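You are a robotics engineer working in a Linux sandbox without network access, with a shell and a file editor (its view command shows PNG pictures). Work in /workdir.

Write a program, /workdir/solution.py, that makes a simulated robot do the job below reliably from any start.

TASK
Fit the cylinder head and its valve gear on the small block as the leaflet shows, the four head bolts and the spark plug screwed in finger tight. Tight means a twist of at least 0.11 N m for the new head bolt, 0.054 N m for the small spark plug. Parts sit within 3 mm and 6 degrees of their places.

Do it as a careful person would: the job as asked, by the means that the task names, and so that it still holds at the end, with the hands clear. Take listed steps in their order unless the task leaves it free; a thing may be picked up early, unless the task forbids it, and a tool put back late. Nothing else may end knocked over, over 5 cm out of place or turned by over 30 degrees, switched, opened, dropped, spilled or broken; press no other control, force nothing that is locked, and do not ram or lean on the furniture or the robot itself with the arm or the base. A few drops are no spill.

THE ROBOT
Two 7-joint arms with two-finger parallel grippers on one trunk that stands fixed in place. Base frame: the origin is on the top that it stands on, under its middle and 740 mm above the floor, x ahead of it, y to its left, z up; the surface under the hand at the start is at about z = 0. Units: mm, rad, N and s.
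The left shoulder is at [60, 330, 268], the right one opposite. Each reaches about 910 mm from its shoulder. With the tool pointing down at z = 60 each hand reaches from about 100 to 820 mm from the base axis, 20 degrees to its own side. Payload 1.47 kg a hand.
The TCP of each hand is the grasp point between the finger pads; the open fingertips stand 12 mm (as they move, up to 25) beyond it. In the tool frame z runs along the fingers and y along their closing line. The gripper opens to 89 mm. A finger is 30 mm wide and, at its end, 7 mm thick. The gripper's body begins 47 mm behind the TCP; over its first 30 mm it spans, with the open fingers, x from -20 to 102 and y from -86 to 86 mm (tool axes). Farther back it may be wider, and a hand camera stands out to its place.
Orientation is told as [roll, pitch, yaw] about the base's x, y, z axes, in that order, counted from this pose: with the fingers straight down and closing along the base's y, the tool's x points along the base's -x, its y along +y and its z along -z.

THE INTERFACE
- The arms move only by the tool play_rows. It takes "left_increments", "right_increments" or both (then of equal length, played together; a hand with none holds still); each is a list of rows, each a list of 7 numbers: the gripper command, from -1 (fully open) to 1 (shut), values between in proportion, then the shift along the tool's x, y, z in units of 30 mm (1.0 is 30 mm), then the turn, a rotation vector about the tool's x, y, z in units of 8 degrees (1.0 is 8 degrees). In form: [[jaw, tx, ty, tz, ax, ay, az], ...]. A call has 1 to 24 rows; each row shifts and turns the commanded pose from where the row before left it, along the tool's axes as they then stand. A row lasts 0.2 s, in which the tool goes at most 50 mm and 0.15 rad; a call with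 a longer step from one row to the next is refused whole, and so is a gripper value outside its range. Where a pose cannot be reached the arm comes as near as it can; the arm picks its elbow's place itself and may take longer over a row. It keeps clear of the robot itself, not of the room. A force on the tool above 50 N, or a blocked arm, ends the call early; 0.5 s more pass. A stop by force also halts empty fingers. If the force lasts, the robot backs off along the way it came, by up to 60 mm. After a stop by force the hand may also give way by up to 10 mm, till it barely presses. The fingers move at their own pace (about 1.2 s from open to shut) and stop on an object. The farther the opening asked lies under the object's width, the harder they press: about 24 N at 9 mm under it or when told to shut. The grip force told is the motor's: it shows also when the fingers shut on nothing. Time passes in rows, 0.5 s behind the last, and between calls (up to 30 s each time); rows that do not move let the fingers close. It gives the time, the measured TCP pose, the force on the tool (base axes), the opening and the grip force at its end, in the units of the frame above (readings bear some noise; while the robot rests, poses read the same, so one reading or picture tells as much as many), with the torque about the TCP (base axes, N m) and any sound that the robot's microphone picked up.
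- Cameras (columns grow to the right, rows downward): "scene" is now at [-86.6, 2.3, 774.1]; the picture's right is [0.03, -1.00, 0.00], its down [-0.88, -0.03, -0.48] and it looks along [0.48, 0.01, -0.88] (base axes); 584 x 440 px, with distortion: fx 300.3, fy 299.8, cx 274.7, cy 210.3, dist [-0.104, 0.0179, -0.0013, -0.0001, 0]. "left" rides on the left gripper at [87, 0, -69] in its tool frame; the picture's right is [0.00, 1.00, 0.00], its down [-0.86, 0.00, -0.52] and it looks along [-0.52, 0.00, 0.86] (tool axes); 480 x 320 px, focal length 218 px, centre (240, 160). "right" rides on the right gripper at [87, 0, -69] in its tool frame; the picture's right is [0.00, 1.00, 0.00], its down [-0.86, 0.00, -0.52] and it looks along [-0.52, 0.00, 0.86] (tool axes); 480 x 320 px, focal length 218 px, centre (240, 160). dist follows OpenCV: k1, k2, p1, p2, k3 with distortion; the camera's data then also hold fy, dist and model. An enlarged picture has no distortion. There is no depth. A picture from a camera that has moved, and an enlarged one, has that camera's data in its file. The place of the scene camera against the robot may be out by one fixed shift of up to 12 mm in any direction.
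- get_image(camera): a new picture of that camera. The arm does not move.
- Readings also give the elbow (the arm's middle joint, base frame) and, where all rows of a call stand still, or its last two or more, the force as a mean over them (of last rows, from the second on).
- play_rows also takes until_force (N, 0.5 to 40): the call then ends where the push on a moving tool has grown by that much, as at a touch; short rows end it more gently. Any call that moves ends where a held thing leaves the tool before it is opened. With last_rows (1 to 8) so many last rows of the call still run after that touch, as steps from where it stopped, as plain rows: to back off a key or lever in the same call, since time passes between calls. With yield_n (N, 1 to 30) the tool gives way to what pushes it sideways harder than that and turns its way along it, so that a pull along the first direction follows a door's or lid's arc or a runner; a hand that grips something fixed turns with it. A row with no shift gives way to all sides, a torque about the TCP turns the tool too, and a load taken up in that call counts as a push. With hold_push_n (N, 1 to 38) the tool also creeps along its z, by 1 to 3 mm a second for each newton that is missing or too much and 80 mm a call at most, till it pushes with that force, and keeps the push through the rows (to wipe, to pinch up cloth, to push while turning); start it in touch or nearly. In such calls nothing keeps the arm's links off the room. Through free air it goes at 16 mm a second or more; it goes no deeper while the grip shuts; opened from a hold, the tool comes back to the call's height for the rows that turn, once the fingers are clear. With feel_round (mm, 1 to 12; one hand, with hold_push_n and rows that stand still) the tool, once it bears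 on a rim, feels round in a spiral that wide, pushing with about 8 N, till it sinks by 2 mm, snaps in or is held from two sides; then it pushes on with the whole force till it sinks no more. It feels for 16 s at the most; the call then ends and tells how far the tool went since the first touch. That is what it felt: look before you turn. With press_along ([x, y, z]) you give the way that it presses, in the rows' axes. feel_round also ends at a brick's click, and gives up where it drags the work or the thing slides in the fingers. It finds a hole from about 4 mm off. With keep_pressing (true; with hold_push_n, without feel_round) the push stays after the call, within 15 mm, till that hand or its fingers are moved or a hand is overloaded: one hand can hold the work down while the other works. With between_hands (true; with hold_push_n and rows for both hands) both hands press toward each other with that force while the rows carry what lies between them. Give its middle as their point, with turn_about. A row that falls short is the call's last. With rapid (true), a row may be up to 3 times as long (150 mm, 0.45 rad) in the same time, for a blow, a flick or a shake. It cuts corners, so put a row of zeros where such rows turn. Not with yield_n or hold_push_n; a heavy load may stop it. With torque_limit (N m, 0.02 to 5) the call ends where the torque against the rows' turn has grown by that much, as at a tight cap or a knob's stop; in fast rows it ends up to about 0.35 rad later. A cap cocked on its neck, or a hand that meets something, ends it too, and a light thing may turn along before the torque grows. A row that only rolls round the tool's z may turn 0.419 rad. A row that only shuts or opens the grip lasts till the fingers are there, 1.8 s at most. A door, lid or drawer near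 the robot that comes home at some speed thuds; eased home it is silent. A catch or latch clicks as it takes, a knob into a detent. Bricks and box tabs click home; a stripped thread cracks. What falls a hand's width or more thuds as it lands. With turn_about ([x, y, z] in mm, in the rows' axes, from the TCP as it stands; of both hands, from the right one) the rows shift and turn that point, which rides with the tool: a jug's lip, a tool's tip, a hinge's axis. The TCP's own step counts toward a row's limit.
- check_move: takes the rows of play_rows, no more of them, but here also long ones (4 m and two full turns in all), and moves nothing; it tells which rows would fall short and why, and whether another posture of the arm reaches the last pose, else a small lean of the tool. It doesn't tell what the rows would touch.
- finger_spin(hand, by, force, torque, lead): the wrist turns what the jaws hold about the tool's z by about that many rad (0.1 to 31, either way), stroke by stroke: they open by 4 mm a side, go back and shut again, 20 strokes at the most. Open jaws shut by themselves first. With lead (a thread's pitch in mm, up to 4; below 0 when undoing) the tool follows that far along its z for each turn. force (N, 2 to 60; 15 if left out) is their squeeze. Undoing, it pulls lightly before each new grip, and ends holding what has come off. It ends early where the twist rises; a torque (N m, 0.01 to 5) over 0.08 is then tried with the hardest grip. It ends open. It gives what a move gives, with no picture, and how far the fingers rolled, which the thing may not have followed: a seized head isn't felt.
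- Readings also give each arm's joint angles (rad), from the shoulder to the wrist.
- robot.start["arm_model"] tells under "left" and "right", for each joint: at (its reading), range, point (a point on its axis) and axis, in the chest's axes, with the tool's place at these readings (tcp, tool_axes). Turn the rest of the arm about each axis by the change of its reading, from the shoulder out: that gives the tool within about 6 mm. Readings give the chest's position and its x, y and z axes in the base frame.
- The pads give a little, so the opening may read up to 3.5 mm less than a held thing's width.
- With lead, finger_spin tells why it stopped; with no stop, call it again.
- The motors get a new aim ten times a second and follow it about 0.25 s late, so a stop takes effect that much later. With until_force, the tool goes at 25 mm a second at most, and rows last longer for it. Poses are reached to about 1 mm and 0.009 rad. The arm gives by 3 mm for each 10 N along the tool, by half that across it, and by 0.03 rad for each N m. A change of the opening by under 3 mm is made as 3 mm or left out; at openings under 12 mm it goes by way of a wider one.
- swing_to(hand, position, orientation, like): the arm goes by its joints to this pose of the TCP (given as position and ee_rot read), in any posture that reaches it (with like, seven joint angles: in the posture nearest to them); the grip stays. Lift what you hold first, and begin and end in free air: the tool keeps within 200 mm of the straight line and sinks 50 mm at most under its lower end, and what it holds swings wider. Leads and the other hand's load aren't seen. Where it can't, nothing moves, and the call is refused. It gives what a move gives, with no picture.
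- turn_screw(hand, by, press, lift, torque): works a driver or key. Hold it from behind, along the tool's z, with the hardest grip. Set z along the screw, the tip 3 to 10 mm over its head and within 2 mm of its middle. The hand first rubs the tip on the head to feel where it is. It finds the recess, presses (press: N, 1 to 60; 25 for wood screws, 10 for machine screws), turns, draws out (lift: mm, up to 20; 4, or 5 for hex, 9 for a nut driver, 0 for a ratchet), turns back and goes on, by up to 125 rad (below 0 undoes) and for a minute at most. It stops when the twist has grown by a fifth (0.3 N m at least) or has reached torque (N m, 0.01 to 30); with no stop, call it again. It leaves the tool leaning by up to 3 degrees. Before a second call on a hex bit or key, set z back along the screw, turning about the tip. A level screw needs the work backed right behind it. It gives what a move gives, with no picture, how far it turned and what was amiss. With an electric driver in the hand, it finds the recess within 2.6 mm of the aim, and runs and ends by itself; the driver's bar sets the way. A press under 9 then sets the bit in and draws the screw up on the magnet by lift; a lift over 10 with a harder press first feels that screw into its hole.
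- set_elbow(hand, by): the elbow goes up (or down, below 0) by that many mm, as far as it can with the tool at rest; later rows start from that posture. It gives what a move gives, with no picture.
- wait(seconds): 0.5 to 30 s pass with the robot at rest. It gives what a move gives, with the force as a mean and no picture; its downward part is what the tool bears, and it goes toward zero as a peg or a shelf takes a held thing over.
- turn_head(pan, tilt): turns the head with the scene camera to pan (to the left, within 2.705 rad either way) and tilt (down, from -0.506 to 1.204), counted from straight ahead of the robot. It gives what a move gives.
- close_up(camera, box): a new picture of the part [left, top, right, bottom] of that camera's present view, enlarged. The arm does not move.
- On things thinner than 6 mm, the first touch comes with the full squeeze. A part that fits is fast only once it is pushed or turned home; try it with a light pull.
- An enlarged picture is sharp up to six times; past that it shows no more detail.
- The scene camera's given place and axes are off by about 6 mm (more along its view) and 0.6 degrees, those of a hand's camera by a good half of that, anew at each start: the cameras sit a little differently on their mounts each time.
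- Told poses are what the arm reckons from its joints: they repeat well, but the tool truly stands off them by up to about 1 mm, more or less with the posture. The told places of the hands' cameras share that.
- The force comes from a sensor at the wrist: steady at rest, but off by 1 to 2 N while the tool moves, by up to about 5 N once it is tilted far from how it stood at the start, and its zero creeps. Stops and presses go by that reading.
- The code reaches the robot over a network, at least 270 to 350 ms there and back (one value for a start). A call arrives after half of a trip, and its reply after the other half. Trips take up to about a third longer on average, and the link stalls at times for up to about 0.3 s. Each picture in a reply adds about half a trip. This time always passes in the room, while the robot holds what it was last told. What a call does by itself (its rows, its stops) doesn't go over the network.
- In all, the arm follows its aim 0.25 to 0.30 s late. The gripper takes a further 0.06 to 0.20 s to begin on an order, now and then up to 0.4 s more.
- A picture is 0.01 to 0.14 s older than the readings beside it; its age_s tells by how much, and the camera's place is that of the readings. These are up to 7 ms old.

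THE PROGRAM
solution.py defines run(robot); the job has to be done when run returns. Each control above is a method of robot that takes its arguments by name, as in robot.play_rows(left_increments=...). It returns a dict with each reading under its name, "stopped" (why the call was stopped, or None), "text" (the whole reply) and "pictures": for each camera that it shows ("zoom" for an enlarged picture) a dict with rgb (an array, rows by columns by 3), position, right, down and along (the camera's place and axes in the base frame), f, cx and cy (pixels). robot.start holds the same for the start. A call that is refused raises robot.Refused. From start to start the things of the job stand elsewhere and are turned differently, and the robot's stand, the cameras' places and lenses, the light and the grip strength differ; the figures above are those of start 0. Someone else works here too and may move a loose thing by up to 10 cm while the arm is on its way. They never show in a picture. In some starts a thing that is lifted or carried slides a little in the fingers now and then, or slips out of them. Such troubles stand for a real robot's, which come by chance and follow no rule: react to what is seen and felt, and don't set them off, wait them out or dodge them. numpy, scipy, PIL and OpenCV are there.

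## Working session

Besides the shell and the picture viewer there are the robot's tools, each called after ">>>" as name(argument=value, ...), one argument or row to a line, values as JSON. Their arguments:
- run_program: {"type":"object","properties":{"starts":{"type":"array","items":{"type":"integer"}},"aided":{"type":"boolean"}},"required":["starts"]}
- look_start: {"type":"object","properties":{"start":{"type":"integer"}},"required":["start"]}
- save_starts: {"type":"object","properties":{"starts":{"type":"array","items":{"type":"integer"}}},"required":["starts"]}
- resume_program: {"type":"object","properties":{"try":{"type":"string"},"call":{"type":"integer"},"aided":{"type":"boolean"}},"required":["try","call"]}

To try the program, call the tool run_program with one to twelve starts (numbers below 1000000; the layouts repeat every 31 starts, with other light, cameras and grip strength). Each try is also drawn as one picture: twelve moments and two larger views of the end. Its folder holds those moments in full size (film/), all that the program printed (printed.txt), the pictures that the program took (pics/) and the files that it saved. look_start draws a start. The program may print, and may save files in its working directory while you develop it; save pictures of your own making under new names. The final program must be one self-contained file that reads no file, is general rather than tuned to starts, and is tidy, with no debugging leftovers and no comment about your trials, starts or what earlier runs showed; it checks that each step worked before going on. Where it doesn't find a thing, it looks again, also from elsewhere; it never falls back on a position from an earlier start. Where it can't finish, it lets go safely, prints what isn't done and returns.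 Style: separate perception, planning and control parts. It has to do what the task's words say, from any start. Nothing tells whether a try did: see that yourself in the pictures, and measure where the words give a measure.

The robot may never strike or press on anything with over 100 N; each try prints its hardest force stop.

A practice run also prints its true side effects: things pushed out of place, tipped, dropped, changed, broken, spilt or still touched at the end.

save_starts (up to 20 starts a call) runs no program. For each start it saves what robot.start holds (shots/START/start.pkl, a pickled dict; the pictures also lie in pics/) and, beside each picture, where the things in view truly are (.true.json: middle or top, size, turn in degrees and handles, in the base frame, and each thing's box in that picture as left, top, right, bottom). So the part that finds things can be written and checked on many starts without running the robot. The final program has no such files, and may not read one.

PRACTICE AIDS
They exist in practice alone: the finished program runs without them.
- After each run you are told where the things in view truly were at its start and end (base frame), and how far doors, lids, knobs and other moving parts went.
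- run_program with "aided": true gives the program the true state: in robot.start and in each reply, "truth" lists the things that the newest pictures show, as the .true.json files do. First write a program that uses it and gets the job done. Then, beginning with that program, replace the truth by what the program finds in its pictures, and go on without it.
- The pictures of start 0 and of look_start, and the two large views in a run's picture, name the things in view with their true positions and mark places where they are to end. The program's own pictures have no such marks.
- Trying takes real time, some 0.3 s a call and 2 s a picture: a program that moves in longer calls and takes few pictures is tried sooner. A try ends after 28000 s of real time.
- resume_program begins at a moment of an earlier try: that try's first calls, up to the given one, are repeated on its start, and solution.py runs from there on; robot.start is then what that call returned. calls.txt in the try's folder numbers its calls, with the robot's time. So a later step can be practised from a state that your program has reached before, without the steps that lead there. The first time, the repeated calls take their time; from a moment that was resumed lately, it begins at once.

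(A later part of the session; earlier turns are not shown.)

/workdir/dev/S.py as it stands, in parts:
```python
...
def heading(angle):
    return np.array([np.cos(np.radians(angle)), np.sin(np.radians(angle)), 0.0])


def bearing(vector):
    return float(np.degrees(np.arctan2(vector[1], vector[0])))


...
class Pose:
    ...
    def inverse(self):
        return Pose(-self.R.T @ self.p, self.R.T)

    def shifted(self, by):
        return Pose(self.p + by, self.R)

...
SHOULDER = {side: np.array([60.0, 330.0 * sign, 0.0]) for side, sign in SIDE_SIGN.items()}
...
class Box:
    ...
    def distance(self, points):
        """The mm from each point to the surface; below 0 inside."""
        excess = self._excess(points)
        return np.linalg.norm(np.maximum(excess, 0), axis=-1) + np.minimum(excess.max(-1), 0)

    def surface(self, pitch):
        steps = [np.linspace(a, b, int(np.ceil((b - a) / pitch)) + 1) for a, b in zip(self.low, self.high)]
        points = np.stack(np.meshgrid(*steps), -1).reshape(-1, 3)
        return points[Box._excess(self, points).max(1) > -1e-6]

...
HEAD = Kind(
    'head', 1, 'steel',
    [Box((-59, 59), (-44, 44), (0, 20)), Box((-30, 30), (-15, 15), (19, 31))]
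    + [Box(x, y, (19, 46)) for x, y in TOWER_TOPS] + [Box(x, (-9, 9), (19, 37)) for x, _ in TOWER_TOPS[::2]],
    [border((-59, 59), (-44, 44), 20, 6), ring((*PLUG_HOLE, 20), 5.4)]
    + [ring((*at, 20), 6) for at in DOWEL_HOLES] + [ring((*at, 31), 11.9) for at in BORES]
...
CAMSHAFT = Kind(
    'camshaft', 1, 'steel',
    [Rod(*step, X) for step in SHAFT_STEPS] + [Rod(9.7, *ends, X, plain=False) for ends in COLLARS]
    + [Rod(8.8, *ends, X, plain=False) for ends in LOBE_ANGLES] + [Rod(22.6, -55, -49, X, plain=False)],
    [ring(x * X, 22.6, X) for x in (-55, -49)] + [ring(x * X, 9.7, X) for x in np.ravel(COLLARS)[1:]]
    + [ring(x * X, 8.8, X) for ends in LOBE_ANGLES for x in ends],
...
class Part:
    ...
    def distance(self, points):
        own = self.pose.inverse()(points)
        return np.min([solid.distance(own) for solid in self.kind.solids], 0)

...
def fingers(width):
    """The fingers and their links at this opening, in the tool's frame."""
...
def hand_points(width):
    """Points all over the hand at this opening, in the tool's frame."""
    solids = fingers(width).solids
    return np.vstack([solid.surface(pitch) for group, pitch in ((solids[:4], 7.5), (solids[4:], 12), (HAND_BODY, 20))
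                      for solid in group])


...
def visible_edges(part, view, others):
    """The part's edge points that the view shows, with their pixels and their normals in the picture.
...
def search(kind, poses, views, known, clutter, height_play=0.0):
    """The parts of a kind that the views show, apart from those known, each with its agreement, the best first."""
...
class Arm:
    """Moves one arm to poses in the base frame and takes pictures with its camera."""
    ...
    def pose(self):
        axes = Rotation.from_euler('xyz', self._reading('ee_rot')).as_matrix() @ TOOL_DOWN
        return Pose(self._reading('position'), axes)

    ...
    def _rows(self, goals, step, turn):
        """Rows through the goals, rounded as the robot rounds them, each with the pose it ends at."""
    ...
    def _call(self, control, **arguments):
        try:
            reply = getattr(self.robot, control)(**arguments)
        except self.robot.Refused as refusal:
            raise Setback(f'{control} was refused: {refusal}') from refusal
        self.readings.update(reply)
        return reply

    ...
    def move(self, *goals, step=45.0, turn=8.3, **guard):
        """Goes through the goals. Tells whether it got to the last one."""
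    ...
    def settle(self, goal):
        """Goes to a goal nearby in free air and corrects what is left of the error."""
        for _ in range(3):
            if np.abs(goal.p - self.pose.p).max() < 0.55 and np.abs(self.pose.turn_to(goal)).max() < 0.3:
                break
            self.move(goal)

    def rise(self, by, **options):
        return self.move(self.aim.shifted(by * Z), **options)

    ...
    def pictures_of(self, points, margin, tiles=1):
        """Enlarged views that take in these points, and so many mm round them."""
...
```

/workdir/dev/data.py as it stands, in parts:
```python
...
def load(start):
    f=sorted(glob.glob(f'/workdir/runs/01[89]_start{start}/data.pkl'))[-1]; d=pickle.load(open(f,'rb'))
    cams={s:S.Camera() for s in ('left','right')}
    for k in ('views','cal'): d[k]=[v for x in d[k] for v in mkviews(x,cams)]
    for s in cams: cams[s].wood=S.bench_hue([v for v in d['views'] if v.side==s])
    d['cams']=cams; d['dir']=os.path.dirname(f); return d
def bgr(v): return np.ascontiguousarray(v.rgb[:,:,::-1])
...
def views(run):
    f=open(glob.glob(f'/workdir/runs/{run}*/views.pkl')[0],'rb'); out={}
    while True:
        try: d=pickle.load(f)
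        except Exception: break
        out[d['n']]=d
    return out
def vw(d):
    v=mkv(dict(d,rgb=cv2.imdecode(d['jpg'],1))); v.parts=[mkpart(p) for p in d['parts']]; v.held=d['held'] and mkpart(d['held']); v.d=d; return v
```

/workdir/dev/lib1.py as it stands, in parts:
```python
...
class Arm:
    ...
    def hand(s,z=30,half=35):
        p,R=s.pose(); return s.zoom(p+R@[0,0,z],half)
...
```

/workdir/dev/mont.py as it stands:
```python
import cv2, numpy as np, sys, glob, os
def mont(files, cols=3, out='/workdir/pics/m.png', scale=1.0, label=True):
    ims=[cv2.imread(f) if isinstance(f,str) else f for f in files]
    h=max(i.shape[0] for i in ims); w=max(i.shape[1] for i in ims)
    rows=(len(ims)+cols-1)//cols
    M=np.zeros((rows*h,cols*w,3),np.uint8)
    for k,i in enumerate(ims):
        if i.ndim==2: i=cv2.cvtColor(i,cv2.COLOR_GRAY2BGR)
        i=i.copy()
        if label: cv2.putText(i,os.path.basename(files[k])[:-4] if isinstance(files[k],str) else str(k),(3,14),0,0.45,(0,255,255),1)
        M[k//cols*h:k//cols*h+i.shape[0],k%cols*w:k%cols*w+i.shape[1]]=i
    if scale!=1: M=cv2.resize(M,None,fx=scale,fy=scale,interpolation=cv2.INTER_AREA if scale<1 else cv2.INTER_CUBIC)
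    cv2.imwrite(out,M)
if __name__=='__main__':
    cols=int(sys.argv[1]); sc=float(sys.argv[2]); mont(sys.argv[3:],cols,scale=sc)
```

```bash
cd /workdir; for s in 3 15 16 19 1 9; do echo "== $s"; grep -B3 -A7 -E "SETBACK|passed its limit|AGAIN" runs/026_start$s/log.txt | grep -v -E "set_elbow|confirmed" | cut -c1-190 | head -42; done
```

```text
== 3
 383   554  839   entry #134 camshaft [336.9  34.  160.5] w6.0 F[-0.6  1.4 -3. ] true[ 0.1  1.  -2.5] t87
 386   557  841   entry #136 camshaft [337.7  33.4 147.7] w6.0 F[-1.   1.3 -3.5] true[ 0.3  1.6 -2.7] t86
 390   565  876   lowered left=2.3 aside[-0.6 -1.1]
 408   588  914   placed #144 camshaft off[0.6 0.3 1.2] roll-75.0 true[-1.5  0.5 -1.2] t76 AGAIN
 425   618  940   examined #152 camshaft [337.4  32.3 128.4] true[-1.4  0.7 -1.4] t76 roll-75.0
 427   618  945 way camshaft left lean-35 hold1 tw39 open18 g[-52. -25.  30.] crowd4 seat tilt40
 434   637  956   gripped #154 camshaft [337.5  32.2 128.4] w6.0 F[ 0.   1.3 -0.5] true[-1.5  0.8 -1.4] t76
 436   639  962   lifted #155 camshaft [336.6  33.  158.1] w6.0 F[-0.3  0.9 -3.2] true[-0.6  1.  -1.1] t76
 438   644  964   entry #156 camshaft [337.6  33.  161.8] w6.0 F[-0.6  1.3 -3.3] true[ 0.4  2.  -2.8] t2
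 441   646  966   entry #158 camshaft [337.4  32.4 147.5] w6.0 F[-0.7  1.4 -3.2] true[ 0.6  1.6 -2.5] t2
--
 545   794 1106   lifted #188 washer [ 411.7 -224.3   46.5] w18.0 F[-1.2  0.7 -1.1] true[ 0.3  1.3 -0.5] t0
 547   798 1108   entry #189 washer [356.9  67.8 150. ] w18.0 F[-1.2  1.  -1.2] true[-0.9  1.2  1. ] t0
 549   803 1141   lowered left=1.3 aside[ 0.5 -0. ]
 555   808 1158   placed #191 washer off[-1.2  1.9  0. ] roll0.0 true[-1.3  0.5 -0.5] t0 AGAIN
 559   813 1160   examined #192 washer [359.3  67.7 143.5] true[-1.3  1.3 -0.5] t0
 561   813 1161 way washer left lean0 hold1 tw25 open30 g[ 7.  7. 24.] crowd8 seat tilt0
 571   827 1172   gripped #194 washer [359.2  67.4 143.5] w18.0 F[-1.6  0.9  2.3] true[-1.2  1.6  0.5] t0
 573   830 1180   lifted #195 washer [359.5  68.  171.9] w18.0 F[-1.4  0.5 -0.7] true[-0.5  1.   0.1] t0
 575   832 1181   entry #196 washer [357.6  67.4 149.4] w18.0 F[-1.4  0.6 -0.6] true[-0.6  1.6  0.6] t0
 576   835 1192   lowered left=0.2 aside[ 0.7 -0.5]
--
 600   862 1212   lifted #202 washer [ 415.5 -138.9   45.8] w18.0 F[-0.9  0.6 -0.7] true[-0.5  0.9 -0.8] t0
 602   866 1214   entry #203 washer [316.7  -8.8 149.4] w18.0 F[-0.8  0.7 -0.6] true[ 0.3  1.8 -0.4] t1
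 604   871 1237   lowered left=0.8 aside[ 0.1 -0.5]
 610   876 1245   placed #205 washer off[0.9 1.6 0. ] roll0.0 true[-1.9  1.4 -0.5] t0 AGAIN
 614   880 1247   examined #206 washer [318.8  -9.3 143.5] true[-1.8  1.3 -0.5] t0
 616   880 1248 way washer left lean0 hold0 tw52 open30 g[ 0.  0. 24.] crowd2 seat tilt0
 624   892 1256   gripped #208 washer [318.8  -9.5 143.5] w18.0 F[-1.4  0.9  1.6] true[-1.8  1.5  0.5] t0
 626   894 1264   lifted #209 washer [319.1  -9.  172.1] w18.0 F[-1.1  0.7 -0.8] true[-2.1  1.   0.9] t0
 628   896 1265   entry #210 washer [317.7  -8.2 149.7] w18.0 F[-1.2  0.7 -0.8] true[-1.7  1.2  0.3] t0
 629   899 1274   lowered left=0.3 aside[0.7 0.1]
--
 703   986 1381   gripped #229 washer [ 410.6 -265.3   15.8] w18.0 F[-1.3  1.  -0.7] true[-0.6  1.3  0.2] t1
 705   988 1382   lifted #230 washer [ 410.5 -265.6   45.5] w18.0 F[-1.3  0.8 -1. ] true[-0.5  1.6 -0.5] t1
 706   993 1386    play_rows l [] at[319.  73. 176.] STOP=stopped in row 14 (left hand): the force on the tool passed its limit at 50 N (the readings are from after the stop); the commanded 
 709   996 1391   entry #231 washer [317.8  66.8 150.2] w18.0 F[-1.3  1.  -0.8] true[-0.8  1.2 -1.2] t0
 714  1004 1416   lowered left=1.0 aside[ 0.5 -0.2]
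 720  1008 1433   placed #233 washer off[-0.   0.5  0. ] roll0.0 true[-0.7  0.4 -0.5] t0 ok
 724  1014 1435   examined #234 bolt [ 496.8 -181.4   48.5] true?
 726  1014 1436 way bolt left lean0 hold0 tw22 open26 g[  0.   0. 102.] crowd0 seat tilt0
 733  1024 1438   gripped #236 bolt [ 496.6 -182.    48.5] w13.9 F[-1.1  1.  -0.9] true?
== 15
 371   544  740   gripped #132 camshaft [250.5 380.1  26.5] w6.1 F[0.4 0.8 0.2] true[ 0.5 -0.1 -0.5] t5
 372   546  741    play_rows l [] at[262. 431. 105.] STOP=stopped in row 4 (left hand): the held thing left the tool; the commanded pose is now the measured one | 
 373   546  741   lifted #133 camshaft [250.3 380.   68.8] w0.0 F[-0.2  0.6 -0.2] true?
 373   546  741 SETBACK the camshaft slipped out of the fingers
 380   550  769 SEEK camshaft [250. 380.  69.] True [array([250., 379.,  26.])]
 397   578  802   examined #145 camshaft [249.5 379.2  26.2] true[ 0.5 -0.2 -0.2] t11 roll-10.0
 400   586  805 way camshaft left lean0 hold0 tw-38 open18 g[-52.  -6.  36.] crowd0 seat tilt10
 407   599  810   gripped #147 camshaft [249.7 379.3  26.4] w6.1 F[ 0.3  0.6 -0.4] true[ 0.3 -0.3 -0.4] t11
--
 563   820 1015   lifted #195 washer [ 356.1 -297.    45.8] w18.0 F[-0.2 -0.2 -0.5] true[-1.1 -0.   0.2] t0
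 565   824 1017   entry #196 washer [356.2 -57.8 149.9] w18.0 F[-0.3 -0.5 -0.5] true[-1.2 -0.2  0.1] t1
 566   827 1025   lowered left=-0.5 aside[ 0.  -0.2]
 572   832 1035   placed #198 washer off[2.  0.7 0. ] roll0.0 true[-0.1 -0.2 -0.5] t0 AGAIN
 576   836 1037   examined #199 washer [357.4 -59.6 143.5] true[-0.4 -0.4 -0.5] t0
 578   836 1037 way washer right lean0 hold0 tw-42 open30 g[ 0.  0. 24.] crowd0 seat tilt0
 585   846 1051   gripped #201 washer [357.4 -59.4 143.5] w18.0 F[-0.3  0.2  0.6] true[-0.4 -0.6 -0.5] t0
 587   848 1064   lifted #202 washer [357.3 -59.4 172.8] w18.0 F[-0.3 -0.4 -0.7] true[-0.3 -0.6  0.2] t0
 589   850 1065   entry #203 washer [355.5 -57.4 149.3] w18.0 F[-0.2 -0.3 -0.7] true[-0.5 -0.6 -0.3] t0
 591   854 1074   lowered left=0.1 aside[0.6 0.8]
== 16
 576   834 1007   gripped #186 washer [ 426.3 -262.2   15.8] w16.9 F[-0.5  1.8  5.3] true[ 0.7 -0.8 -0.8] t1
 578   836 1009   lifted #187 washer [ 424.4 -262.8   43.1] w16.9 F[-0.5  0.2 -0.4] true[ 0.6 -1.2 -1.1] t1
 579   840 1011    play_rows r [] at[ 399. -112.  155.] STOP=stopped in row 10 (right hand): the held thing left the tool; the commanded pose is now the measured one | 
 579   840 1011 SETBACK the washer slipped out of the fingers
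 586   844 1014 SEEK washer [ 400. -117.  132.] True [array([ 461., -138.,    2.])]
 590   853 1020   examined #192 washer [ 460.8 -138.     1.5] true[-0.8 -1.   0.5] t0
 592   853 1023 way washer right lean0 hold1 tw78 open30 g[-3. 10. 24.] crowd67 seat tilt0
 601   868 1027   gripped #194 washer [ 461.6 -137.8    1.5] w16.9 F[-1.5  0.5  6.9] true[-0.6 -0.2  0.5] t0
 603   869 1028   lifted #195 washer [ 460.7 -138.8   28.4] w16.9 F[-0.5  0.4 -0.4] true[-0.7 -1.2 -0.4] t0
 606   877 1034   entry #196 washer [315.   19.6 150. ] w16.9 F[-0.5  0.3 -0.4] true[-1.   0.4 -1. ] t0
--
 791  1781 1543   gripped #233 plug [ 196.5 -263.2   43. ] w11.9 F[-0.2  0.3  0.1]
 792  1783 1544    play_rows r [] at[ 201. -261.  125.] STOP=stopped in row 4 (right hand): the held thing left the tool; the commanded pose is now the measured one | 
 793  1783 1544   lifted #234 plug [ 196.2 -263.6   84.6] w0.0 F[ 0.   0.5 -0.2]
 793  1783 1544 SETBACK the plug slipped out of the fingers
 800  1787 1549 SEEK plug [ 196. -264.   85.] True [array([ 197., -264.,   43.])]
 804  1795 1551   examined #239 plug [ 196.5 -263.7   43. ]
 807  1797 1552 way plug right lean-12 hold0 tw4 open23 g[ 4.  3. 77.] crowd0 seat tilt12
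 815  1808 1556   gripped #241 plug [ 196.3 -263.5   43. ] w11.9 F[-0.2  0.1  0.2]
== 19
 381   535  734   gripped #132 camshaft [368.7 550.3  17.5] w5.9 F[-0.6 -0.6 -0.1] true[-0.7  0.7 -0.5] t173
 383   537  735   lifted #133 camshaft [368.9 550.6  47. ] w5.9 F[-0.5 -0.7 -2.6] true[-0.9  1.4 -1. ] t172
 384   539  736    play_rows l [] at[361. 487. 173.] STOP=stopped in row 3 (left hand): the held thing left the tool; the commanded pose is now the measured one | 
 384   539  736 SETBACK the camshaft slipped out of the fingers
 391   545  760 SEEK camshaft [377. 539. 137.] True [array([378., 539.,  17.])]
 409   578  794   examined #145 camshaft [378.1 539.7  17.3] true[-0.1  1.3 -0.3] t108 roll-107.5
 411   578  854 way camshaft left lean-45 hold1 tw128 open18 g[-52. -35.  18.] crowd0 seat tilt37
 417   611  858   gripped #147 camshaft [378.1 539.6  17.4] w5.9 F[1.1 1.2 0.5] true[-1.1  0.4 -0.4] t107
 418   613  858    play_rows l [] at[334. 506.  82.] STOP=stopped in row 3 (left hand): the held thing left the tool; the commanded pose is now the measured one | 
 419   613  859   lifted #148 camshaft [378.  539.7  47.5] w0.0 F[0.6 0.5 0.2] true?
 419   613  859 SETBACK the camshaft slipped out of the fingers
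 426   621  876 SEEK camshaft [378. 540.  48.] True [array([384., 533.,  17.])]
 444   654  901   examined #160 camshaft [383.9 533.7  17.5] true[-0.9  1.3 -0.5] t81 roll-80.0
 446   654  906 way camshaft left lean-45 hold1 tw122 open18 g[-52. -22.  32.] crowd0 seat tilt35
 453   672  910   gripped #162 camshaft [384.1 533.7  17.6] w5.9 F[0.8 1.4 0.1] true[-1.1  0.3 -0.6] t81
 455   674  911   lifted #163 camshaft [383.2 533.5  46.4] w5.9 F[ 0.5  1.  -2.4] true[-1.2  0.5 -0.4] t81
 458   682  916   entry #164 camshaft [334.7  32.7 161.2] w5.9 F[ 1.4  0.3 -2.3] true[ 2.3  1.3 -2.2] t2
--
 555   815 1030   lifted #196 washer [ 426.7 -139.3   45.6] w18.1 F[0.5 0.1 0.4] true[ 0.3  1.3 -0.6] t1
 557   819 1031   entry #197 washer [354.6  67.8 149.5] w18.1 F[ 0.5 -0.5  1.3] true[-0.6  1.2  0.5] t1
 559   824 1060   lowered left=4.1 aside[-0.1  0.3]
 560   825 1067 SETBACK the washer does not go in
 562   828 1069   entry #198 washer [ 426.3 -139.3   24.4] w18.1 F[0.3 0.2 0.2] true[ 0.7  1.3 -0.4] t1
 565   833 1071   lowered left=0.1 aside[-0.1 -0.4]
 574   857 1081   examined #199 washer [ 427.  -137.7   15.8] true[ 1.  -0.3  0.2] t0
 576   857 1082 way washer right lean0 hold0 tw60 open30 g[-5.  0. 24.] crowd3 seat tilt0
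 586   870 1086   gripped #201 washer [ 427.3 -137.7   15.8] w18.1 F[ 0.7 -0.2  0.3] true[ 0.7 -0.3  0.2] t0
 588   872 1087   lifted #202 washer [ 426.9 -138.2   45. ] w18.1 F[ 0.6  0.  -0.3] true[ 0.1  0.2 -0. ] t0
--
 665   976 1175   lifted #223 washer [ 422.  -262.9   45.1] w17.0 F[ 0.4 -0.1 -0.2] true[-0.  -0.1 -0.1] t0
 667   981 1180   entry #224 washer [315.2  67.9 150.1] w17.0 F[ 0.7 -0.1 -0.1] true[ 0.8  1.1 -0.1] t1
 671   988 1206   lowered left=6.2 aside[-0.9  0.2]
 672   989 1210 SETBACK the washer does not go in
 674   993 1213   entry #225 washer [ 421.4 -263.7   25.5] w17.0 F[0.4 0.  0. ] true[-1.4 -0.3 -0.5] t1
 678   999 1215   lowered left=-0.2 aside[ 0.6 -0.4]
 688  1026 1226   examined #226 washer [ 419.3 -266.2   15.8] true[0.7 1.2 0.2] t0
 690  1026 1228 way washer left lean0 hold1 tw-123 open30 g[-0. -5. 24.] crowd2 seat tilt0
 699  1039 1233   gripped #228 washer [ 419.3 -265.8   15.8] w18.1 F[0.7 1.7 6.3] true[ 0.7  0.8 -0.8] t0
 701  1041 1234   lifted #229 washer [ 417.9 -265.6   43.2] w18.1 F[ 0.2 -0.1  0.7] true[ 1.1  0.6 -0.2] t0
== 1
 418   661  946   entry #146 camshaft [333.4 -18.  160.3] w5.9 F[-0.2  0.6 -2.6] true[ 1.6  1.  -1.3] t91
 421   663  949   entry #148 camshaft [333.4 -17.3 146.2] w5.9 F[ 0.   0.8 -2.8] true[ 1.6  0.3 -1.2] t91
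 424   670  981   lowered left=0.8 aside[0.1 0. ]
 443   696 1009   placed #156 camshaft off[0.7 0.1 0.7] roll-75.0 true[ 0.6  1.2 -0.7] t77 AGAIN
 461   728 1032   examined #164 camshaft [334.5 -18.3 127.8] true[ 0.5  1.3 -0.8] t77 roll-72.5
 463   728 1036 way camshaft left lean-35 hold1 tw45 open18 g[-52. -24.  31.] crowd7 seat tilt38
 471   749 1046   gripped #166 camshaft [334.6 -17.7 127.7] w5.9 F[0.  0.6 0. ] true[ 0.4  0.7 -0.7] t77
 473   751 1053   lifted #167 camshaft [335.1 -17.7 157.6] w5.9 F[ 0.3  0.5 -2.3] true[ 0.9  0.7 -0.6] t76
 475   755 1055   entry #168 camshaft [334.1 -17.4 161.1] w5.9 F[ 0.4  0.6 -2.8] true[ 1.9  1.4 -2.1] t5
 478   758 1057   entry #170 camshaft [334.1 -17.8 147.8] w5.9 F[-0.1  0.2 -3.2] true[ 1.9  1.8 -1.8] t4
--
 666  1029 1266   lifted #221 washer [ 424.5 -263.7   44.9] w16.7 F[-0.3 -0.2  0.1] true[ 1.5 -1.3 -0.9] t0
 668  1035 1269   entry #222 washer [314.7  18.2 148.7] w16.7 F[-0.4  0.1  0.3] true[-1.7 -1.2  0.3] t0
 672  1043 1294   lowered left=1.0 aside[-1.1  0.9]
 678  1047 1305   placed #224 washer off[-0.1 -2.   0. ] roll0.0 true[-0.5 -1.  -0.5] t0 AGAIN
 682  1053 1309   examined #225 washer [312.5  18.6 143.5] true[-0.5 -0.6 -0.5] t0
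 684  1053 1313 way washer right lean12 hold1 tw-24 open30 g[ 0.  0. 27.] crowd7 seat tilt12
 694  1071 1328 SETBACK the fingers missed the washer
 707  1080 1335 SEEK washer [313.  19. 144.] False []
 711  1085 1338   placed #236 washer off[0.6 1.2 0. ] roll0.0 true[ 0.4 -0.1 -0.5] t0 ok
 715  1093 1341   examined #237 bolt [ 495.3 -346.6   48.5] true?
 717  1093 1342 way bolt right lean0 hold0 tw-9 open26 g[  0.   0. 102.] crowd0 seat tilt0
 725  1104 1345   gripped #239 bolt [ 495.4 -346.3   48.5] w13.9 F[-0.5  0.1  0.8] true?
 727  1106 1346   lifted #240 bolt [ 494.9 -346.4  114.2] w13.9 F[-0.5  0.   0. ] true?
== 9
 337   499  665 way tappet right lean0 hold0 tw-6 open34 g[10.  0. 33.] crowd0 seat tilt0
 341   505  667 SETBACK the tappet has moved
 351   513  675 SEEK tappet [ 244. -309.    8.] True [array([ 260., -367.,    8.])]
 351   513  675 SETBACK the tappet is not where it was
 355   519  678   examined #122 tappet [ 259.6 -366.7    8.2] true[ 0.4 -0.3 -0.2] t0
 358   522  681 way tappet right lean0 hold0 tw-4 open34 g[ 5. -1. 33.] crowd0 seat tilt0
 365   532  685   gripped #124 tappet [ 259.5 -367.     8.3] w21.6 F[ 0.1  0.4 -0.5] true[ 0.5 -0.  -0.3] t0
 367   534  686   lifted #125 tappet [ 259.6 -366.9   38.2] w21.6 F[ 0.3  0.5 -1.1] true[ 0.4 -0.1 -0.2] t0
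```

```bash
cd /workdir; cat > dev/ins.py <<'E'
import re,glob,sys,collections
R=collections.defaultdict(list)
for f in sorted(sum((glob.glob(f'/workdir/runs/{b}_start*/log.txt') for b in sys.argv[1:]),[])):
    kind=None; first=False
    for l in open(f):
        m=re.search(r'way (\w+)',l)
        if m and 'no way' not in l: kind=m[1]; first='SPOT' not in l; ls=[]
        m=re.search(r'lowered left=(\S+)',l)
        if m and first: R[kind].append((float(m[1]),f.split('/')[-2])); first=False
for k,v in R.items():
    a=sorted(v); print(k,len(a),'median',a[len(a)//2][0],'worst',[(x,n.replace('_start','/')) for x,n in a[::-1] if x>2][:14])
E
python3 dev/ins.py 024 026; grep -h -A12 '"gasket rest"' shots/0/pics/000_scene.true.json | tr -d ' \n' | cut -c1-400; python3 - <<'E'
import json,glob
seen=set()
for f in glob.glob('/workdir/shots/*/pics/*.true.json'):
    d=json.load(open(f))
    for t in (d if isinstance(d,list) else d.get('things',[])):
        k=(t['name'],tuple(t.get('size',())))
        if t['name'] not in seen: seen.add(t['name']); print(k)
E
```

```text
dowel 46 median -0.2 worst []
gasket 22 median 0.2 worst []
head 20 median -0.5 worst []
spring 40 median -0.5 worst []
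tappet 43 median 0.3 worst [(37.7, '026/7'), (16.5, '026/10'), (13.0, '024/0'), (10.9, '024/10'), (9.6, '026/10'), (8.2, '024/10'), (7.6, '026/10'), (5.2, '026/10'), (4.0, '024/10')]
camshaft 26 median 0.8 worst [(2.3, '026/3')]
cap 37 median -0.3 worst [(5.0, '026/9'), (3.8, '024/13')]
washer 81 median -0.3 worst [(6.2, '026/19'), (4.1, '026/19'), (3.1, '024/11')]
bolt 72 median -0.8 worst [(6.9, '026/14'), (6.7, '026/14'), (4.2, '026/14'), (3.7, '026/14')]
plug 18 median -0.3 worst []
('head dowel', (10.0, 10.0, 24.0))
('head gasket', (118.0, 88.0, 2.0))
('small cylinder head', (118.0, 88.0, 46.0))
('valve spring', (17.0, 17.0, 22.0))
('bucket tappet', (22.0, 22.0, 16.0))
('short camshaft', (110.0, 46.0, 46.0))
('camshaft cap', (18.0, 56.0, 14.0))
('head washer', (18.0, 18.0, 3.0))
('new head bolt', (18.0, 18.0, 85.0))
('small spark plug', (16.0, 18.0, 74.0))
('gasket rest', (96.0, 72.0, 14.0))
```

```bash
cd /workdir; grep -E "way washer|lowered|placed.*(camshaft|cap|washer)|SETBACK|limit" runs/026_start19/log.txt | tail -36 | head -28| cut -c1-150; echo; grep -E "way washer|placed.*(camshaft|cap|washer)|SETBACK|limit" runs/026_start3/log.txt | cut -c1-150; grep -A4 "way bolt" runs/026_start14/log.txt | head -3;  grep -E "lowered|placed|feel" runs/026_start14/log.txt | tail -14 | cut -c1-150; grep -B6 -A4 "left=5.0" runs/026_start9/log.txt | cut -c1-150
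```

```text
 289   388  564   lowered left=-0.8 aside[0.3 0. ]
 319   426  613   lowered left=0.3 aside[-0.1 -0. ]
 345   462  644   lowered left=0.2 aside[0.4 0.4]
 384   539  736 SETBACK the camshaft slipped out of the fingers
 419   613  859 SETBACK the camshaft slipped out of the fingers
 462   689  931   lowered left=0.4 aside[-0.  0.]
 481   713  957   placed #174 camshaft off[0.6 0.1 0.8] roll2.5 true[0.7 1.  0.2] t1 ok
 503   751  980   lowered left=-0.2 aside[ 0.3 -0.6]
 509   755  986   placed #183 cap off[ 0.6 -0.2  0. ] roll0.0 true[1.1 1.4 0. ] t0 ok
 532   789 1011   lowered left=0.2 aside[-0.1 -0.6]
 538   794 1019   placed #192 cap off[0.9 0.1 0. ] roll0.0 true[1.2 1.6 0. ] t0 ok
 544   801 1024 way washer left lean0 hold0 tw-40 open30 g[-5.  0. 24.] crowd4 seat tilt0
 559   824 1060   lowered left=4.1 aside[-0.1  0.3]
 560   825 1067 SETBACK the washer does not go in
 565   833 1071   lowered left=0.1 aside[-0.1 -0.4]
 576   857 1082 way washer right lean0 hold0 tw60 open30 g[-5.  0. 24.] crowd3 seat tilt0
 591   878 1099   lowered left=-0.4 aside[0.2 0.1]
 597   883 1116   placed #205 washer off[-0.1  0.   0. ] roll0.0 true[ 0.9 -0.8 -0.5] t0 ok
 603   889 1120 way washer right lean0 hold1 tw125 open30 g[ 0.  0. 24.] crowd2 seat tilt0
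 616   912 1133   lowered left=-0.4 aside[ 0.1 -0.4]
 622   917 1139   placed #212 washer off[0.4 0.2 0. ] roll0.0 true[ 0.4 -0.3 -0.5] t0 ok
 628   925 1143 way washer right lean0 hold1 tw131 open30 g[-3. -4. 24.] crowd3 seat tilt0
 641   947 1158   lowered left=-0.3 aside[0.  0.2]
 647   952 1166   placed #219 washer off[0.5 0.2 0. ] roll0.0 true[ 0.2 -0.2 -0.5] t0 ok
 653   960 1169 way washer right lean0 hold1 tw137 open30 g[-2. -4. 24.] crowd3 seat tilt0
 671   988 1206   lowered left=6.2 aside[-0.9  0.2]
 672   989 1210 SETBACK the washer does not go in
 678   999 1215   lowered left=-0.2 aside[ 0.6 -0.4]

 408   588  914   placed #144 camshaft off[0.6 0.3 1.2] roll-75.0 true[-1.5  0.5 -1.2] t76 AGAIN
 462   677 1023   placed #166 camshaft off[ 0.8 -0.1  1.2] roll2.5 true[-1.3  1.1 -0.2] t1 ok
 494   727 1060   placed #175 cap off[-1.3  0.3  0. ] roll0.0 true[-1.7  0.3  0. ] t0 ok
 528   773 1098   placed #184 cap off[-1.1  0.6  0. ] roll0.0 true[-0.6  1.6  0. ] t0 ok
 534   780 1101 way washer left lean0 hold0 tw-34 open30 g[ 0.  0. 24.] crowd6 seat tilt0
 555   808 1158   placed #191 washer off[-1.2  1.9  0. ] roll0.0 true[-1.3  0.5 -0.5] t0 AGAIN
 561   813 1161 way washer left lean0 hold1 tw25 open30 g[ 7.  7. 24.] crowd8 seat tilt0
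 582   841 1204   placed #198 washer off[-0.   0.5  0. ] roll0.0 true[-0.9  0.5 -0.5] t0 ok
 588   847 1206 way washer left lean0 hold0 tw-39 open30 g[ 0.  0. 24.] crowd6 seat tilt0
 610   876 1245   placed #205 washer off[0.9 1.6 0. ] roll0.0 true[-1.9  1.4 -0.5] t0 AGAIN
 616   880 1248 way washer left lean0 hold0 tw52 open30 g[ 0.  0. 24.] crowd2 seat tilt0
 635   903 1282   placed #212 washer off[1.7 0.1 0. ] roll0.0 true[-1.4  1.1 -0.5] t0 ok
 641   910 1285 way washer left lean0 hold0 tw-36 open30 g[ 0.  0. 24.] crowd6 seat tilt0
 665   942 1328   placed #219 washer off[-0.2  0.4  0. ] roll0.0 true[-1.8  1.5 -0.5] t0 ok
 671   946 1333 way washer left lean0 hold0 tw53 open30 g[ 0.  0. 24.] crowd9 seat tilt0
 688   967 1372   placed #226 washer off[-0.2 -0.1  0. ] roll0.0 true[-1.3  1.3 -0.5] t0 ok
 694   974 1377 way washer left lean0 hold0 tw-32 open30 g[-5.  0. 24.] crowd3 seat tilt0
 706   993 1386    play_rows l [] at[319.  73. 176.] STOP=stopped in row 14 (left hand): the force on the tool passed its limit at 50 N (the readings 
 720  1008 1433   placed #233 washer off[-0.   0.5  0. ] roll0.0 true[-0.7  0.4 -0.5] t0 ok
 739  1040 1464    play_rows l ['hold_push_n'] at[356.  67. 181.] STOP=stopped in row 13 (left hand): the force on the tool passed its limit at 50 N (
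 736  1070 1158 way bolt right lean0 hold0 tw-4 open26 g[  0.   0. 102.] crowd0 seat tilt0
 739  1074 1159   confirmed #280 [ 450.  -367.1   48.5] true?
 748  1086 1163   gripped #281 bolt [ 450.2 -366.9   48.5] w14.0 F[1.6 0.1 1.2] true?
 699  1024 1110   lowered left=0.1 aside[0.2 0.6]
 705  1029 1114   placed #271 washer off[-0.3 -0.4  0. ] roll0.0 true[ 0.1 -0.2 -0.5] t0 ok
 724  1059 1132   lowered left=0.0 aside[ 0.4 -0.2]
 730  1064 1156   placed #278 washer off[0.3 0.5 0. ] roll0.0 true[-0.5 -0.7 -0.5] t0 ok
 760  1121 1244   lowered left=6.9 aside[0.2 0.1]
 766  1126 1248   placed #285 bolt off[-0.5 -1.   0. ] roll0.0 true? ok
 790  1176 1332   lowered left=3.7 aside[ 0.1 -0.2]
 796  1180 1340   placed #292 bolt off[-0.1 -0.5  0. ] roll0.0 true? ok
 820  1232 1401   lowered left=4.2 aside[ 0.1 -0.3]
 826  1237 1407   placed #299 bolt off[-1.  -0.3  0. ] roll0.0 true[-0.1 -0.7 -0.5] t0 ok
 848  1288 1434   lowered left=6.7 aside[-0.7 -0.9]
 854  1293 1438   placed #306 bolt off[-0.2 -0.9  0. ] roll0.0 true[-0.2 -0.3 -0.5] t0 ok
 926  1987 1817   lowered left=-0.1 aside[ 0.3 -0.2]
 932  1992 1822   placed #317 plug off[0.1 0.1 0. ] roll0.0 ok
 475   710  863   confirmed #162 [193.2 391.6   7. ] true[-0.2 -0.6  0. ] t0
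 478   717  866   gripped #163 cap [193.  391.7   7. ] w56.0 F[0.5 0.3 0.5] true[-0.  -0.7 -0. ] t0
 480   719  867   lifted #164 cap [192.1 391.   37. ] w56.0 F[ 0.5  0.5 -0.2] true[-0.1  0.  -0. ] t0
 482   725  871   entry #165 cap [286.3  91.4 162.7] w56.0 F[0.2 0.5 0.2] true[-0.3  0.6  0.3] t0
 483   725  871   SLID #166 [-2.8 -0.4  0.7] [ 0.   0.4 -0. ] true[-0.7 -2.3  0.4] t0
 485   728  873   entry #167 cap [286.1  93.  148.6] w56.0 F[-0.1  0.6 -0.2] true[-1.1 -3.   0.4] t1
 488   735  894   lowered left=5.0 aside[-0.1 -0.7]
 489   741  929    play_rows l ['hold_push_n', 'feel_round', 'press_along'] at[284.  87. 155.] STOP=stopped in row 10 (left hand): it sank and bears a
 490   742  941   lowered left=-0.8 aside[-2.3  2.2]
 496   748  951   placed #169 cap off[-0.4 -1.2 -0. ] roll0.0 true[-1.  -0.3  0. ] t0 ok
 500   756  954   examined #170 washer [ 366.7 -156.9   15.8] true[-1.7 -1.1  0.2] t0
```

```bash
cd /workdir/dev; cat > t35.py <<'E'
from data import *
from S import *
ims=[]
for run,n in (('026_start19',197),('026_start19',203),('026_start19',224),('026_start3',231)):
    V=views(run); v=vw(V[n]); parts=v.parts; head=[p for p in parts if p.kind is HEAD][0]; cam=[p for p in parts if p.kind is CAMSHAFT][0]
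    tool=v.hand.pose; own=head.pose.inverse()@tool
    P=tool.shifted(-6*Z)(hand_points(18)); d=cam.distance(P)
    print(run,n,V[n]['who'][:2],'tool in head',own.p.round(1),round(own.yaw),'clear',d.min().round(1),'at',head.pose.inverse()(P[d.argmin()]).round(1),'held',v.held.pose.p.round(1) if v.held else None)
    sol=np.vstack([s.surface(1) for s in fingers(18).solids[:4]]); P=tool.shifted(-6*Z)(sol); d=cam.distance(P); print('   dense',d.min().round(1),head.pose.inverse()(P[d.argmin()]).round(1))
    im=cv2.resize(bgr(v),None,fx=1.6,fy=1.6)
    for p in visible_edges(cam,v,[])[1]: cv2.circle(im,tuple(int(x) for x in p*1.6),1,(0,255,0),-1)
    ims.append(im)
cv2.imwrite('../pics/m.png',np.vstack([np.hstack(ims[:2]),np.hstack(ims[2:])]))
E
python3 t35.py
```

```text
026_start19 197 ['_held', '<lambda>'] tool in head [-42.3  15.6  90.2] -135 clear -0.7 at [-54.   16.8  59.3] held [ 5.5  0.  24.2]
   dense -2.0 [-55.8  15.1  59.3]
026_start19 203 ['_held', '<lambda>'] tool in head [-41.8  17.5  90.1] 30 clear 1.3 at [-59.3  17.8  59.2] held [-4.8 -0.  24.4]
   dense 0.6 [-58.4  18.3  59.2]
026_start19 224 ['_held', '<lambda>'] tool in head [-41.9 -17.7  91.5] -30 clear 1.0 at [-50.6  -2.3  60.7] held [-5.6 -0.  24.9]
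   dense 1.0 [-50.6  -2.3  60.7]
026_start3 231 ['_held', '<lambda>'] tool in head [-41.8 -17.3  90.9] 150 clear 1.2 at [-50.3  -2.   59.9] held [ 5.2 -0.  24.2]
   dense 0.5 [-57.5 -18.6  59.9]
```

View /workdir/pics/m.png

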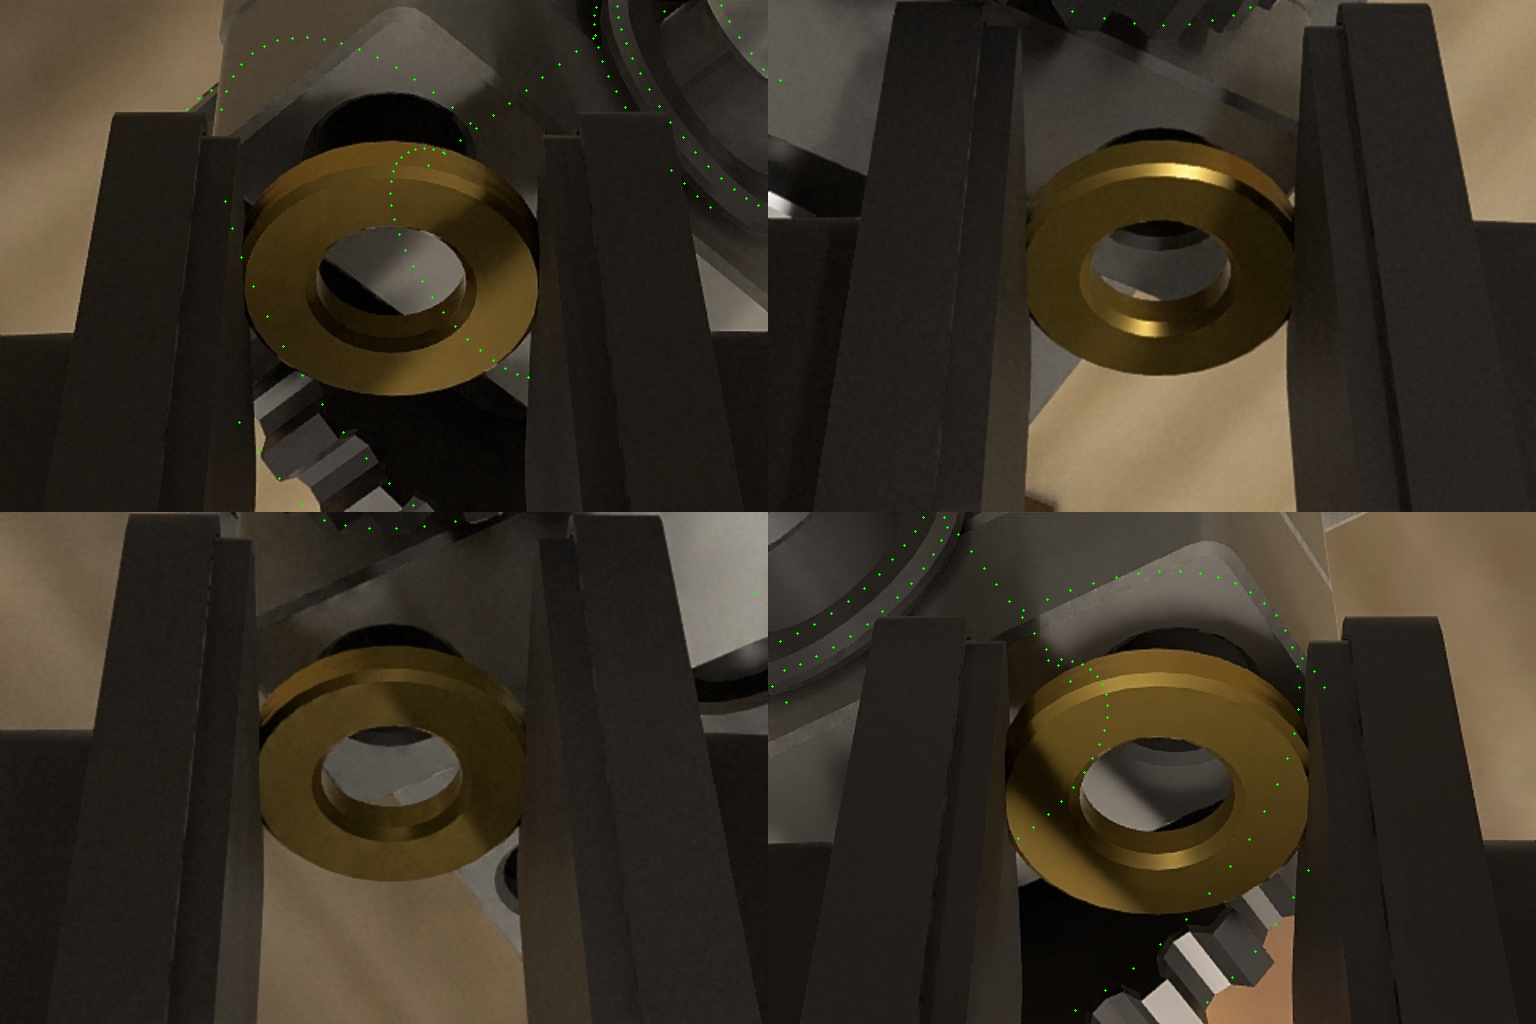

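```bash
cd /workdir; sed -n '338,345p' runs/026_start10/calls.txt | cut -c1-160; sed -n '352,366p' runs/026_start7/calls.txt | cut -c1-160; cat > dev/x_exp.py <<'E'


np.set_printoptions(precision=2,suppress=True,linewidth=200)
def run(robot):
    rd=dict(robot.start); out=open('log.txt','w')
    say=lambda *a:print(*a,file=out,flush=True)
    if rd['right_grip_width']<30 and rd['right_position'][2]<200:
        arm=Arm(robot,'right',rd); arm.jaw=1.0; base=arm.aim; say('base',base.p)
        top=base.shifted(-2*Z)
        def truth():
            arm.pictures_of(np.array([arm.pose((0,0,25))]),25)
            return [(t['name'][:6],np.array(t['centre']),t['tilt']) for t in rd.get('truth',[]) if ('tappet' in t['name'] or 'spring' in t['name']) and abs(t['centre'][1]+234)<8]
        say(truth())
        for dx,dy in [(0,y) for y in (-1,-.5,0,.5,1,2,-1.5,-2,-2.5,-3,-4)]+[(x,-1.2) for x in (0,.7,1.4,2.1,3,-.7,-1.4,-2.1,-3)]+[(2,1),(-2,-3.2)]:
            a=top.shifted([dx,dy,0]); arm.move(a); arm.settle(a); r=arm._call('wait',seconds=0.5); f0,t0=np.array(r['right_force']),np.array(r['right_torque']); p0=arm.pose.p
            ok=arm.move(a.shifted(-8.4*Z),step=0.7,until_force=2.5); f1=np.array(rd['right_force'])-f0; t1=np.array(rd['right_torque'])-t0
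            r=arm._call('wait',seconds=0.5); f,t=np.array(r['right_force'])-f0,np.array(r['right_torque'])-t0
            say((dx,dy),(p0-base.p),'free' if ok else 'STOP',(arm.pose.p-base.p),'F',f1,f,'T',(t1*1000).round(),(t*1000).round(),'r',(np.array([-t[1],t[0]])*1000/max(f[2],.3)).round(1),truth())
            arm.move(a,step=5)
    else:
        arm=Arm(robot,'left',rd); arm.jaw=1.0
        def state(w): say(w,arm.pose.p,np.array(rd['left_joint angles']),np.array(rd['left_elbow']))
        def chk(name,*goals):
            rows=[row for row,_ in arm._rows(goals,8,120)]
            t=arm._call('check_move',left_increments=rows)['text']; say('   ',name,[l for l in t.split('\n') if 'short' in l or 'reach' in l][:1])
        def all_():
            a=arm.aim; outw=heading(bearing(a.p-SHOULDER['left']))
            chk('up',a.shifted(60*Z)); chk('axis',a.shifted(-60*a.R[:,2])); chk('up8 out',a.shifted(8*Z),a.shifted(40*Z+30*outw)); chk('out',a.shifted(5*Z+30*outw))
        state('start'); all_()
        for by in (200,-30,-60,-60,200):
            r=arm._call('set_elbow',hand='left',by=by); arm.aim=arm.pose; state(f'elbow{by}'); all_()
        say(rd['arm_model'] if 'arm_model' in rd else '')
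        ok=arm.rise(30,step=12); state(f'rise {ok}'); all_()
E
python3 dev/data.py dev/x_exp.py
```

```text
338 496.0 s close_up
339 501.1 s play_rows
340 501.4 s close_up
341 504.6 s play_rows
342 507.2 s play_rows
343 509.7 s play_rows
344 511.9 s play_rows
345 513.6 s play_rows
352 537.4 s play_rows
353 539.5 s play_rows
354 540.8 s set_elbow
355 541.1 s close_up
356 544.2 s play_rows
357 545.4 s play_rows
358 546.5 s play_rows
359 547.6 s play_rows
360 549.2 s play_rows
361 549.6 s close_up
362 551.0 s play_rows
363 551.4 s close_up
364 552.6 s play_rows
365 553.8 s play_rows
366 554.9 s play_rows
```

```bash
cd /workdir/dev; cat > t36.py <<'E'
from data import *
from S import *
for run in sys.argv[1:]:
    V=views(run); last=None; row=[]
    for n,d in V.items():
        h=[p for p in d['parts'] if p[0]=='head' and p[1][2]>70]
        tr=[t for t in d['truth'] if 'cylinder head' in t['name'] and t['centre'][2]>70]
        if tr: T=np.array(tr[0]['centre'][:2])
        if h and (last is None or np.linalg.norm(h[0][1]-last)>0.05):
            last=h[0][1]; row.append(f"{d['side'][0]}{n}({last[0]-T[0]:.1f},{last[1]-T[1]:.1f})")
    print(run,' '.join(row))
E
python3 t36.py 026_start10 024_start10 026_start3 026_start19 026_start9 026_start14 024_start0 026_start1
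```

```text
026_start10 r92(0.5,-1.2) r93(0.1,0.6) r99(0.0,0.5) r106(0.2,0.6) r114(0.0,1.0) r122(0.0,1.2) r140(0.0,2.0) r148(-0.1,1.8) l202(0.1,1.2) r270(-0.1,1.8) l338(0.1,1.2) r406(-0.1,1.8)
024_start10 r97(0.5,-0.8) r98(0.4,0.7) r111(0.4,0.5) r118(0.1,0.6) r125(-0.1,0.9) r134(-0.1,1.2) l135(0.3,0.5) r143(-0.1,1.2) r158(-0.1,1.3) r180(0.1,1.3) r195(-0.0,1.2) r204(-0.1,1.4) r211(-0.2,1.7) r218(0.0,1.3) r225(0.2,1.4) r232(0.3,1.4) r239(0.1,1.6) r246(0.3,1.5) r253(0.4,1.5) r260(0.4,1.4) r267(0.2,1.4) r278(0.2,1.6)
026_start3 r92(-0.2,-0.2) r93(-0.9,-0.1) r99(-0.8,-0.1) r106(-0.8,-0.1) r114(-0.6,-0.0) r122(-0.7,-0.2) l123(0.9,-0.7) l138(1.2,0.0) l160(1.3,-0.3) l175(1.3,-0.6) l184(1.2,-0.7) l191(1.3,-0.7) l198(1.3,-0.4) l205(1.5,-0.6) l212(1.4,-0.4) l219(1.6,-0.7) l226(1.5,-0.6) l233(1.0,-0.5) l240(0.9,-0.9) l247(1.1,-0.8) l254(0.9,-0.8) r255(-0.6,-0.2) r261(-0.3,-0.1) r272(-0.6,0.1)
026_start19 r92(-0.8,-0.2) r93(-0.9,-0.4) r106(-1.0,-0.2) r114(-0.9,-0.1) l123(-1.1,-1.2) l168(-0.8,-1.4) l183(-1.0,-1.8) l192(-1.1,-1.7) r199(-0.9,-0.5) r205(-0.9,-0.3) r212(-0.6,-0.3) r219(-0.4,-0.3) l226(-0.7,-1.4) l232(-0.9,-1.6) l239(-0.8,-1.9) r240(-0.6,-0.8) r246(-0.7,-0.4) r253(-0.9,-0.2) r260(-0.9,-0.2) r271(-1.1,-0.4)
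026_start9 l92(0.2,0.2) l93(0.7,0.4) l99(0.7,0.2) l106(0.6,0.1) r115(-0.4,-0.4) r129(-0.5,-0.3) r145(-0.6,-0.3) l152(0.4,0.2) l160(0.5,0.0) l169(0.7,-0.0) r171(-0.3,-0.5) r177(-0.6,-0.3) r184(-0.4,-0.3) r191(-0.2,-0.3) r198(-0.3,-0.1) r205(-0.4,0.1) r212(-0.5,0.1) r219(-0.4,0.1) r226(-0.3,0.2) r237(-0.4,0.2)
026_start14 l180(-0.1,-1.1) l181(0.6,-0.5) l187(0.6,-0.4) r188(-0.1,-0.4) r194(-0.2,-0.1) r202(-0.2,-0.1) r210(-0.3,0.1) l211(0.4,0.0) l226(0.7,-0.1) l241(0.6,-0.3) l250(0.6,-0.5) l257(0.7,-0.6) l264(0.9,-0.4) r265(0.2,-0.4) r271(0.2,-0.2) r278(-0.0,-0.0) r285(-0.2,0.0) r292(-0.2,-0.0) r299(-0.3,-0.1) r306(-0.2,-0.1)
024_start0 r91(0.0,-0.2) r92(0.2,0.3) r98(0.2,0.2) r105(0.1,0.1) r112(0.1,-0.0) r119(0.1,0.1) l120(-0.0,-0.1) l135(0.1,-0.1) l150(-0.1,-0.4) r151(0.0,-0.2) r159(-0.1,0.1) r166(-0.1,0.2) r173(0.2,0.2) r180(0.3,0.2) r187(0.2,0.2) r209(-0.0,0.2) r216(-0.1,0.3)
026_start1 r92(0.1,1.5) r93(0.1,0.3) r99(0.2,0.4) r106(0.2,0.5) r114(0.2,0.0) l115(-0.6,0.2) l122(-0.6,0.1) l153(-0.5,0.3) l168(-0.6,0.3) l177(-0.6,0.4) l184(-0.5,0.5) l191(-0.4,0.5) r192(0.4,0.3) r198(0.5,0.3) r205(0.7,0.2) r212(0.5,0.2) r219(0.4,0.6) r226(0.3,0.5) r233(0.2,0.7) r240(0.1,0.7)
```

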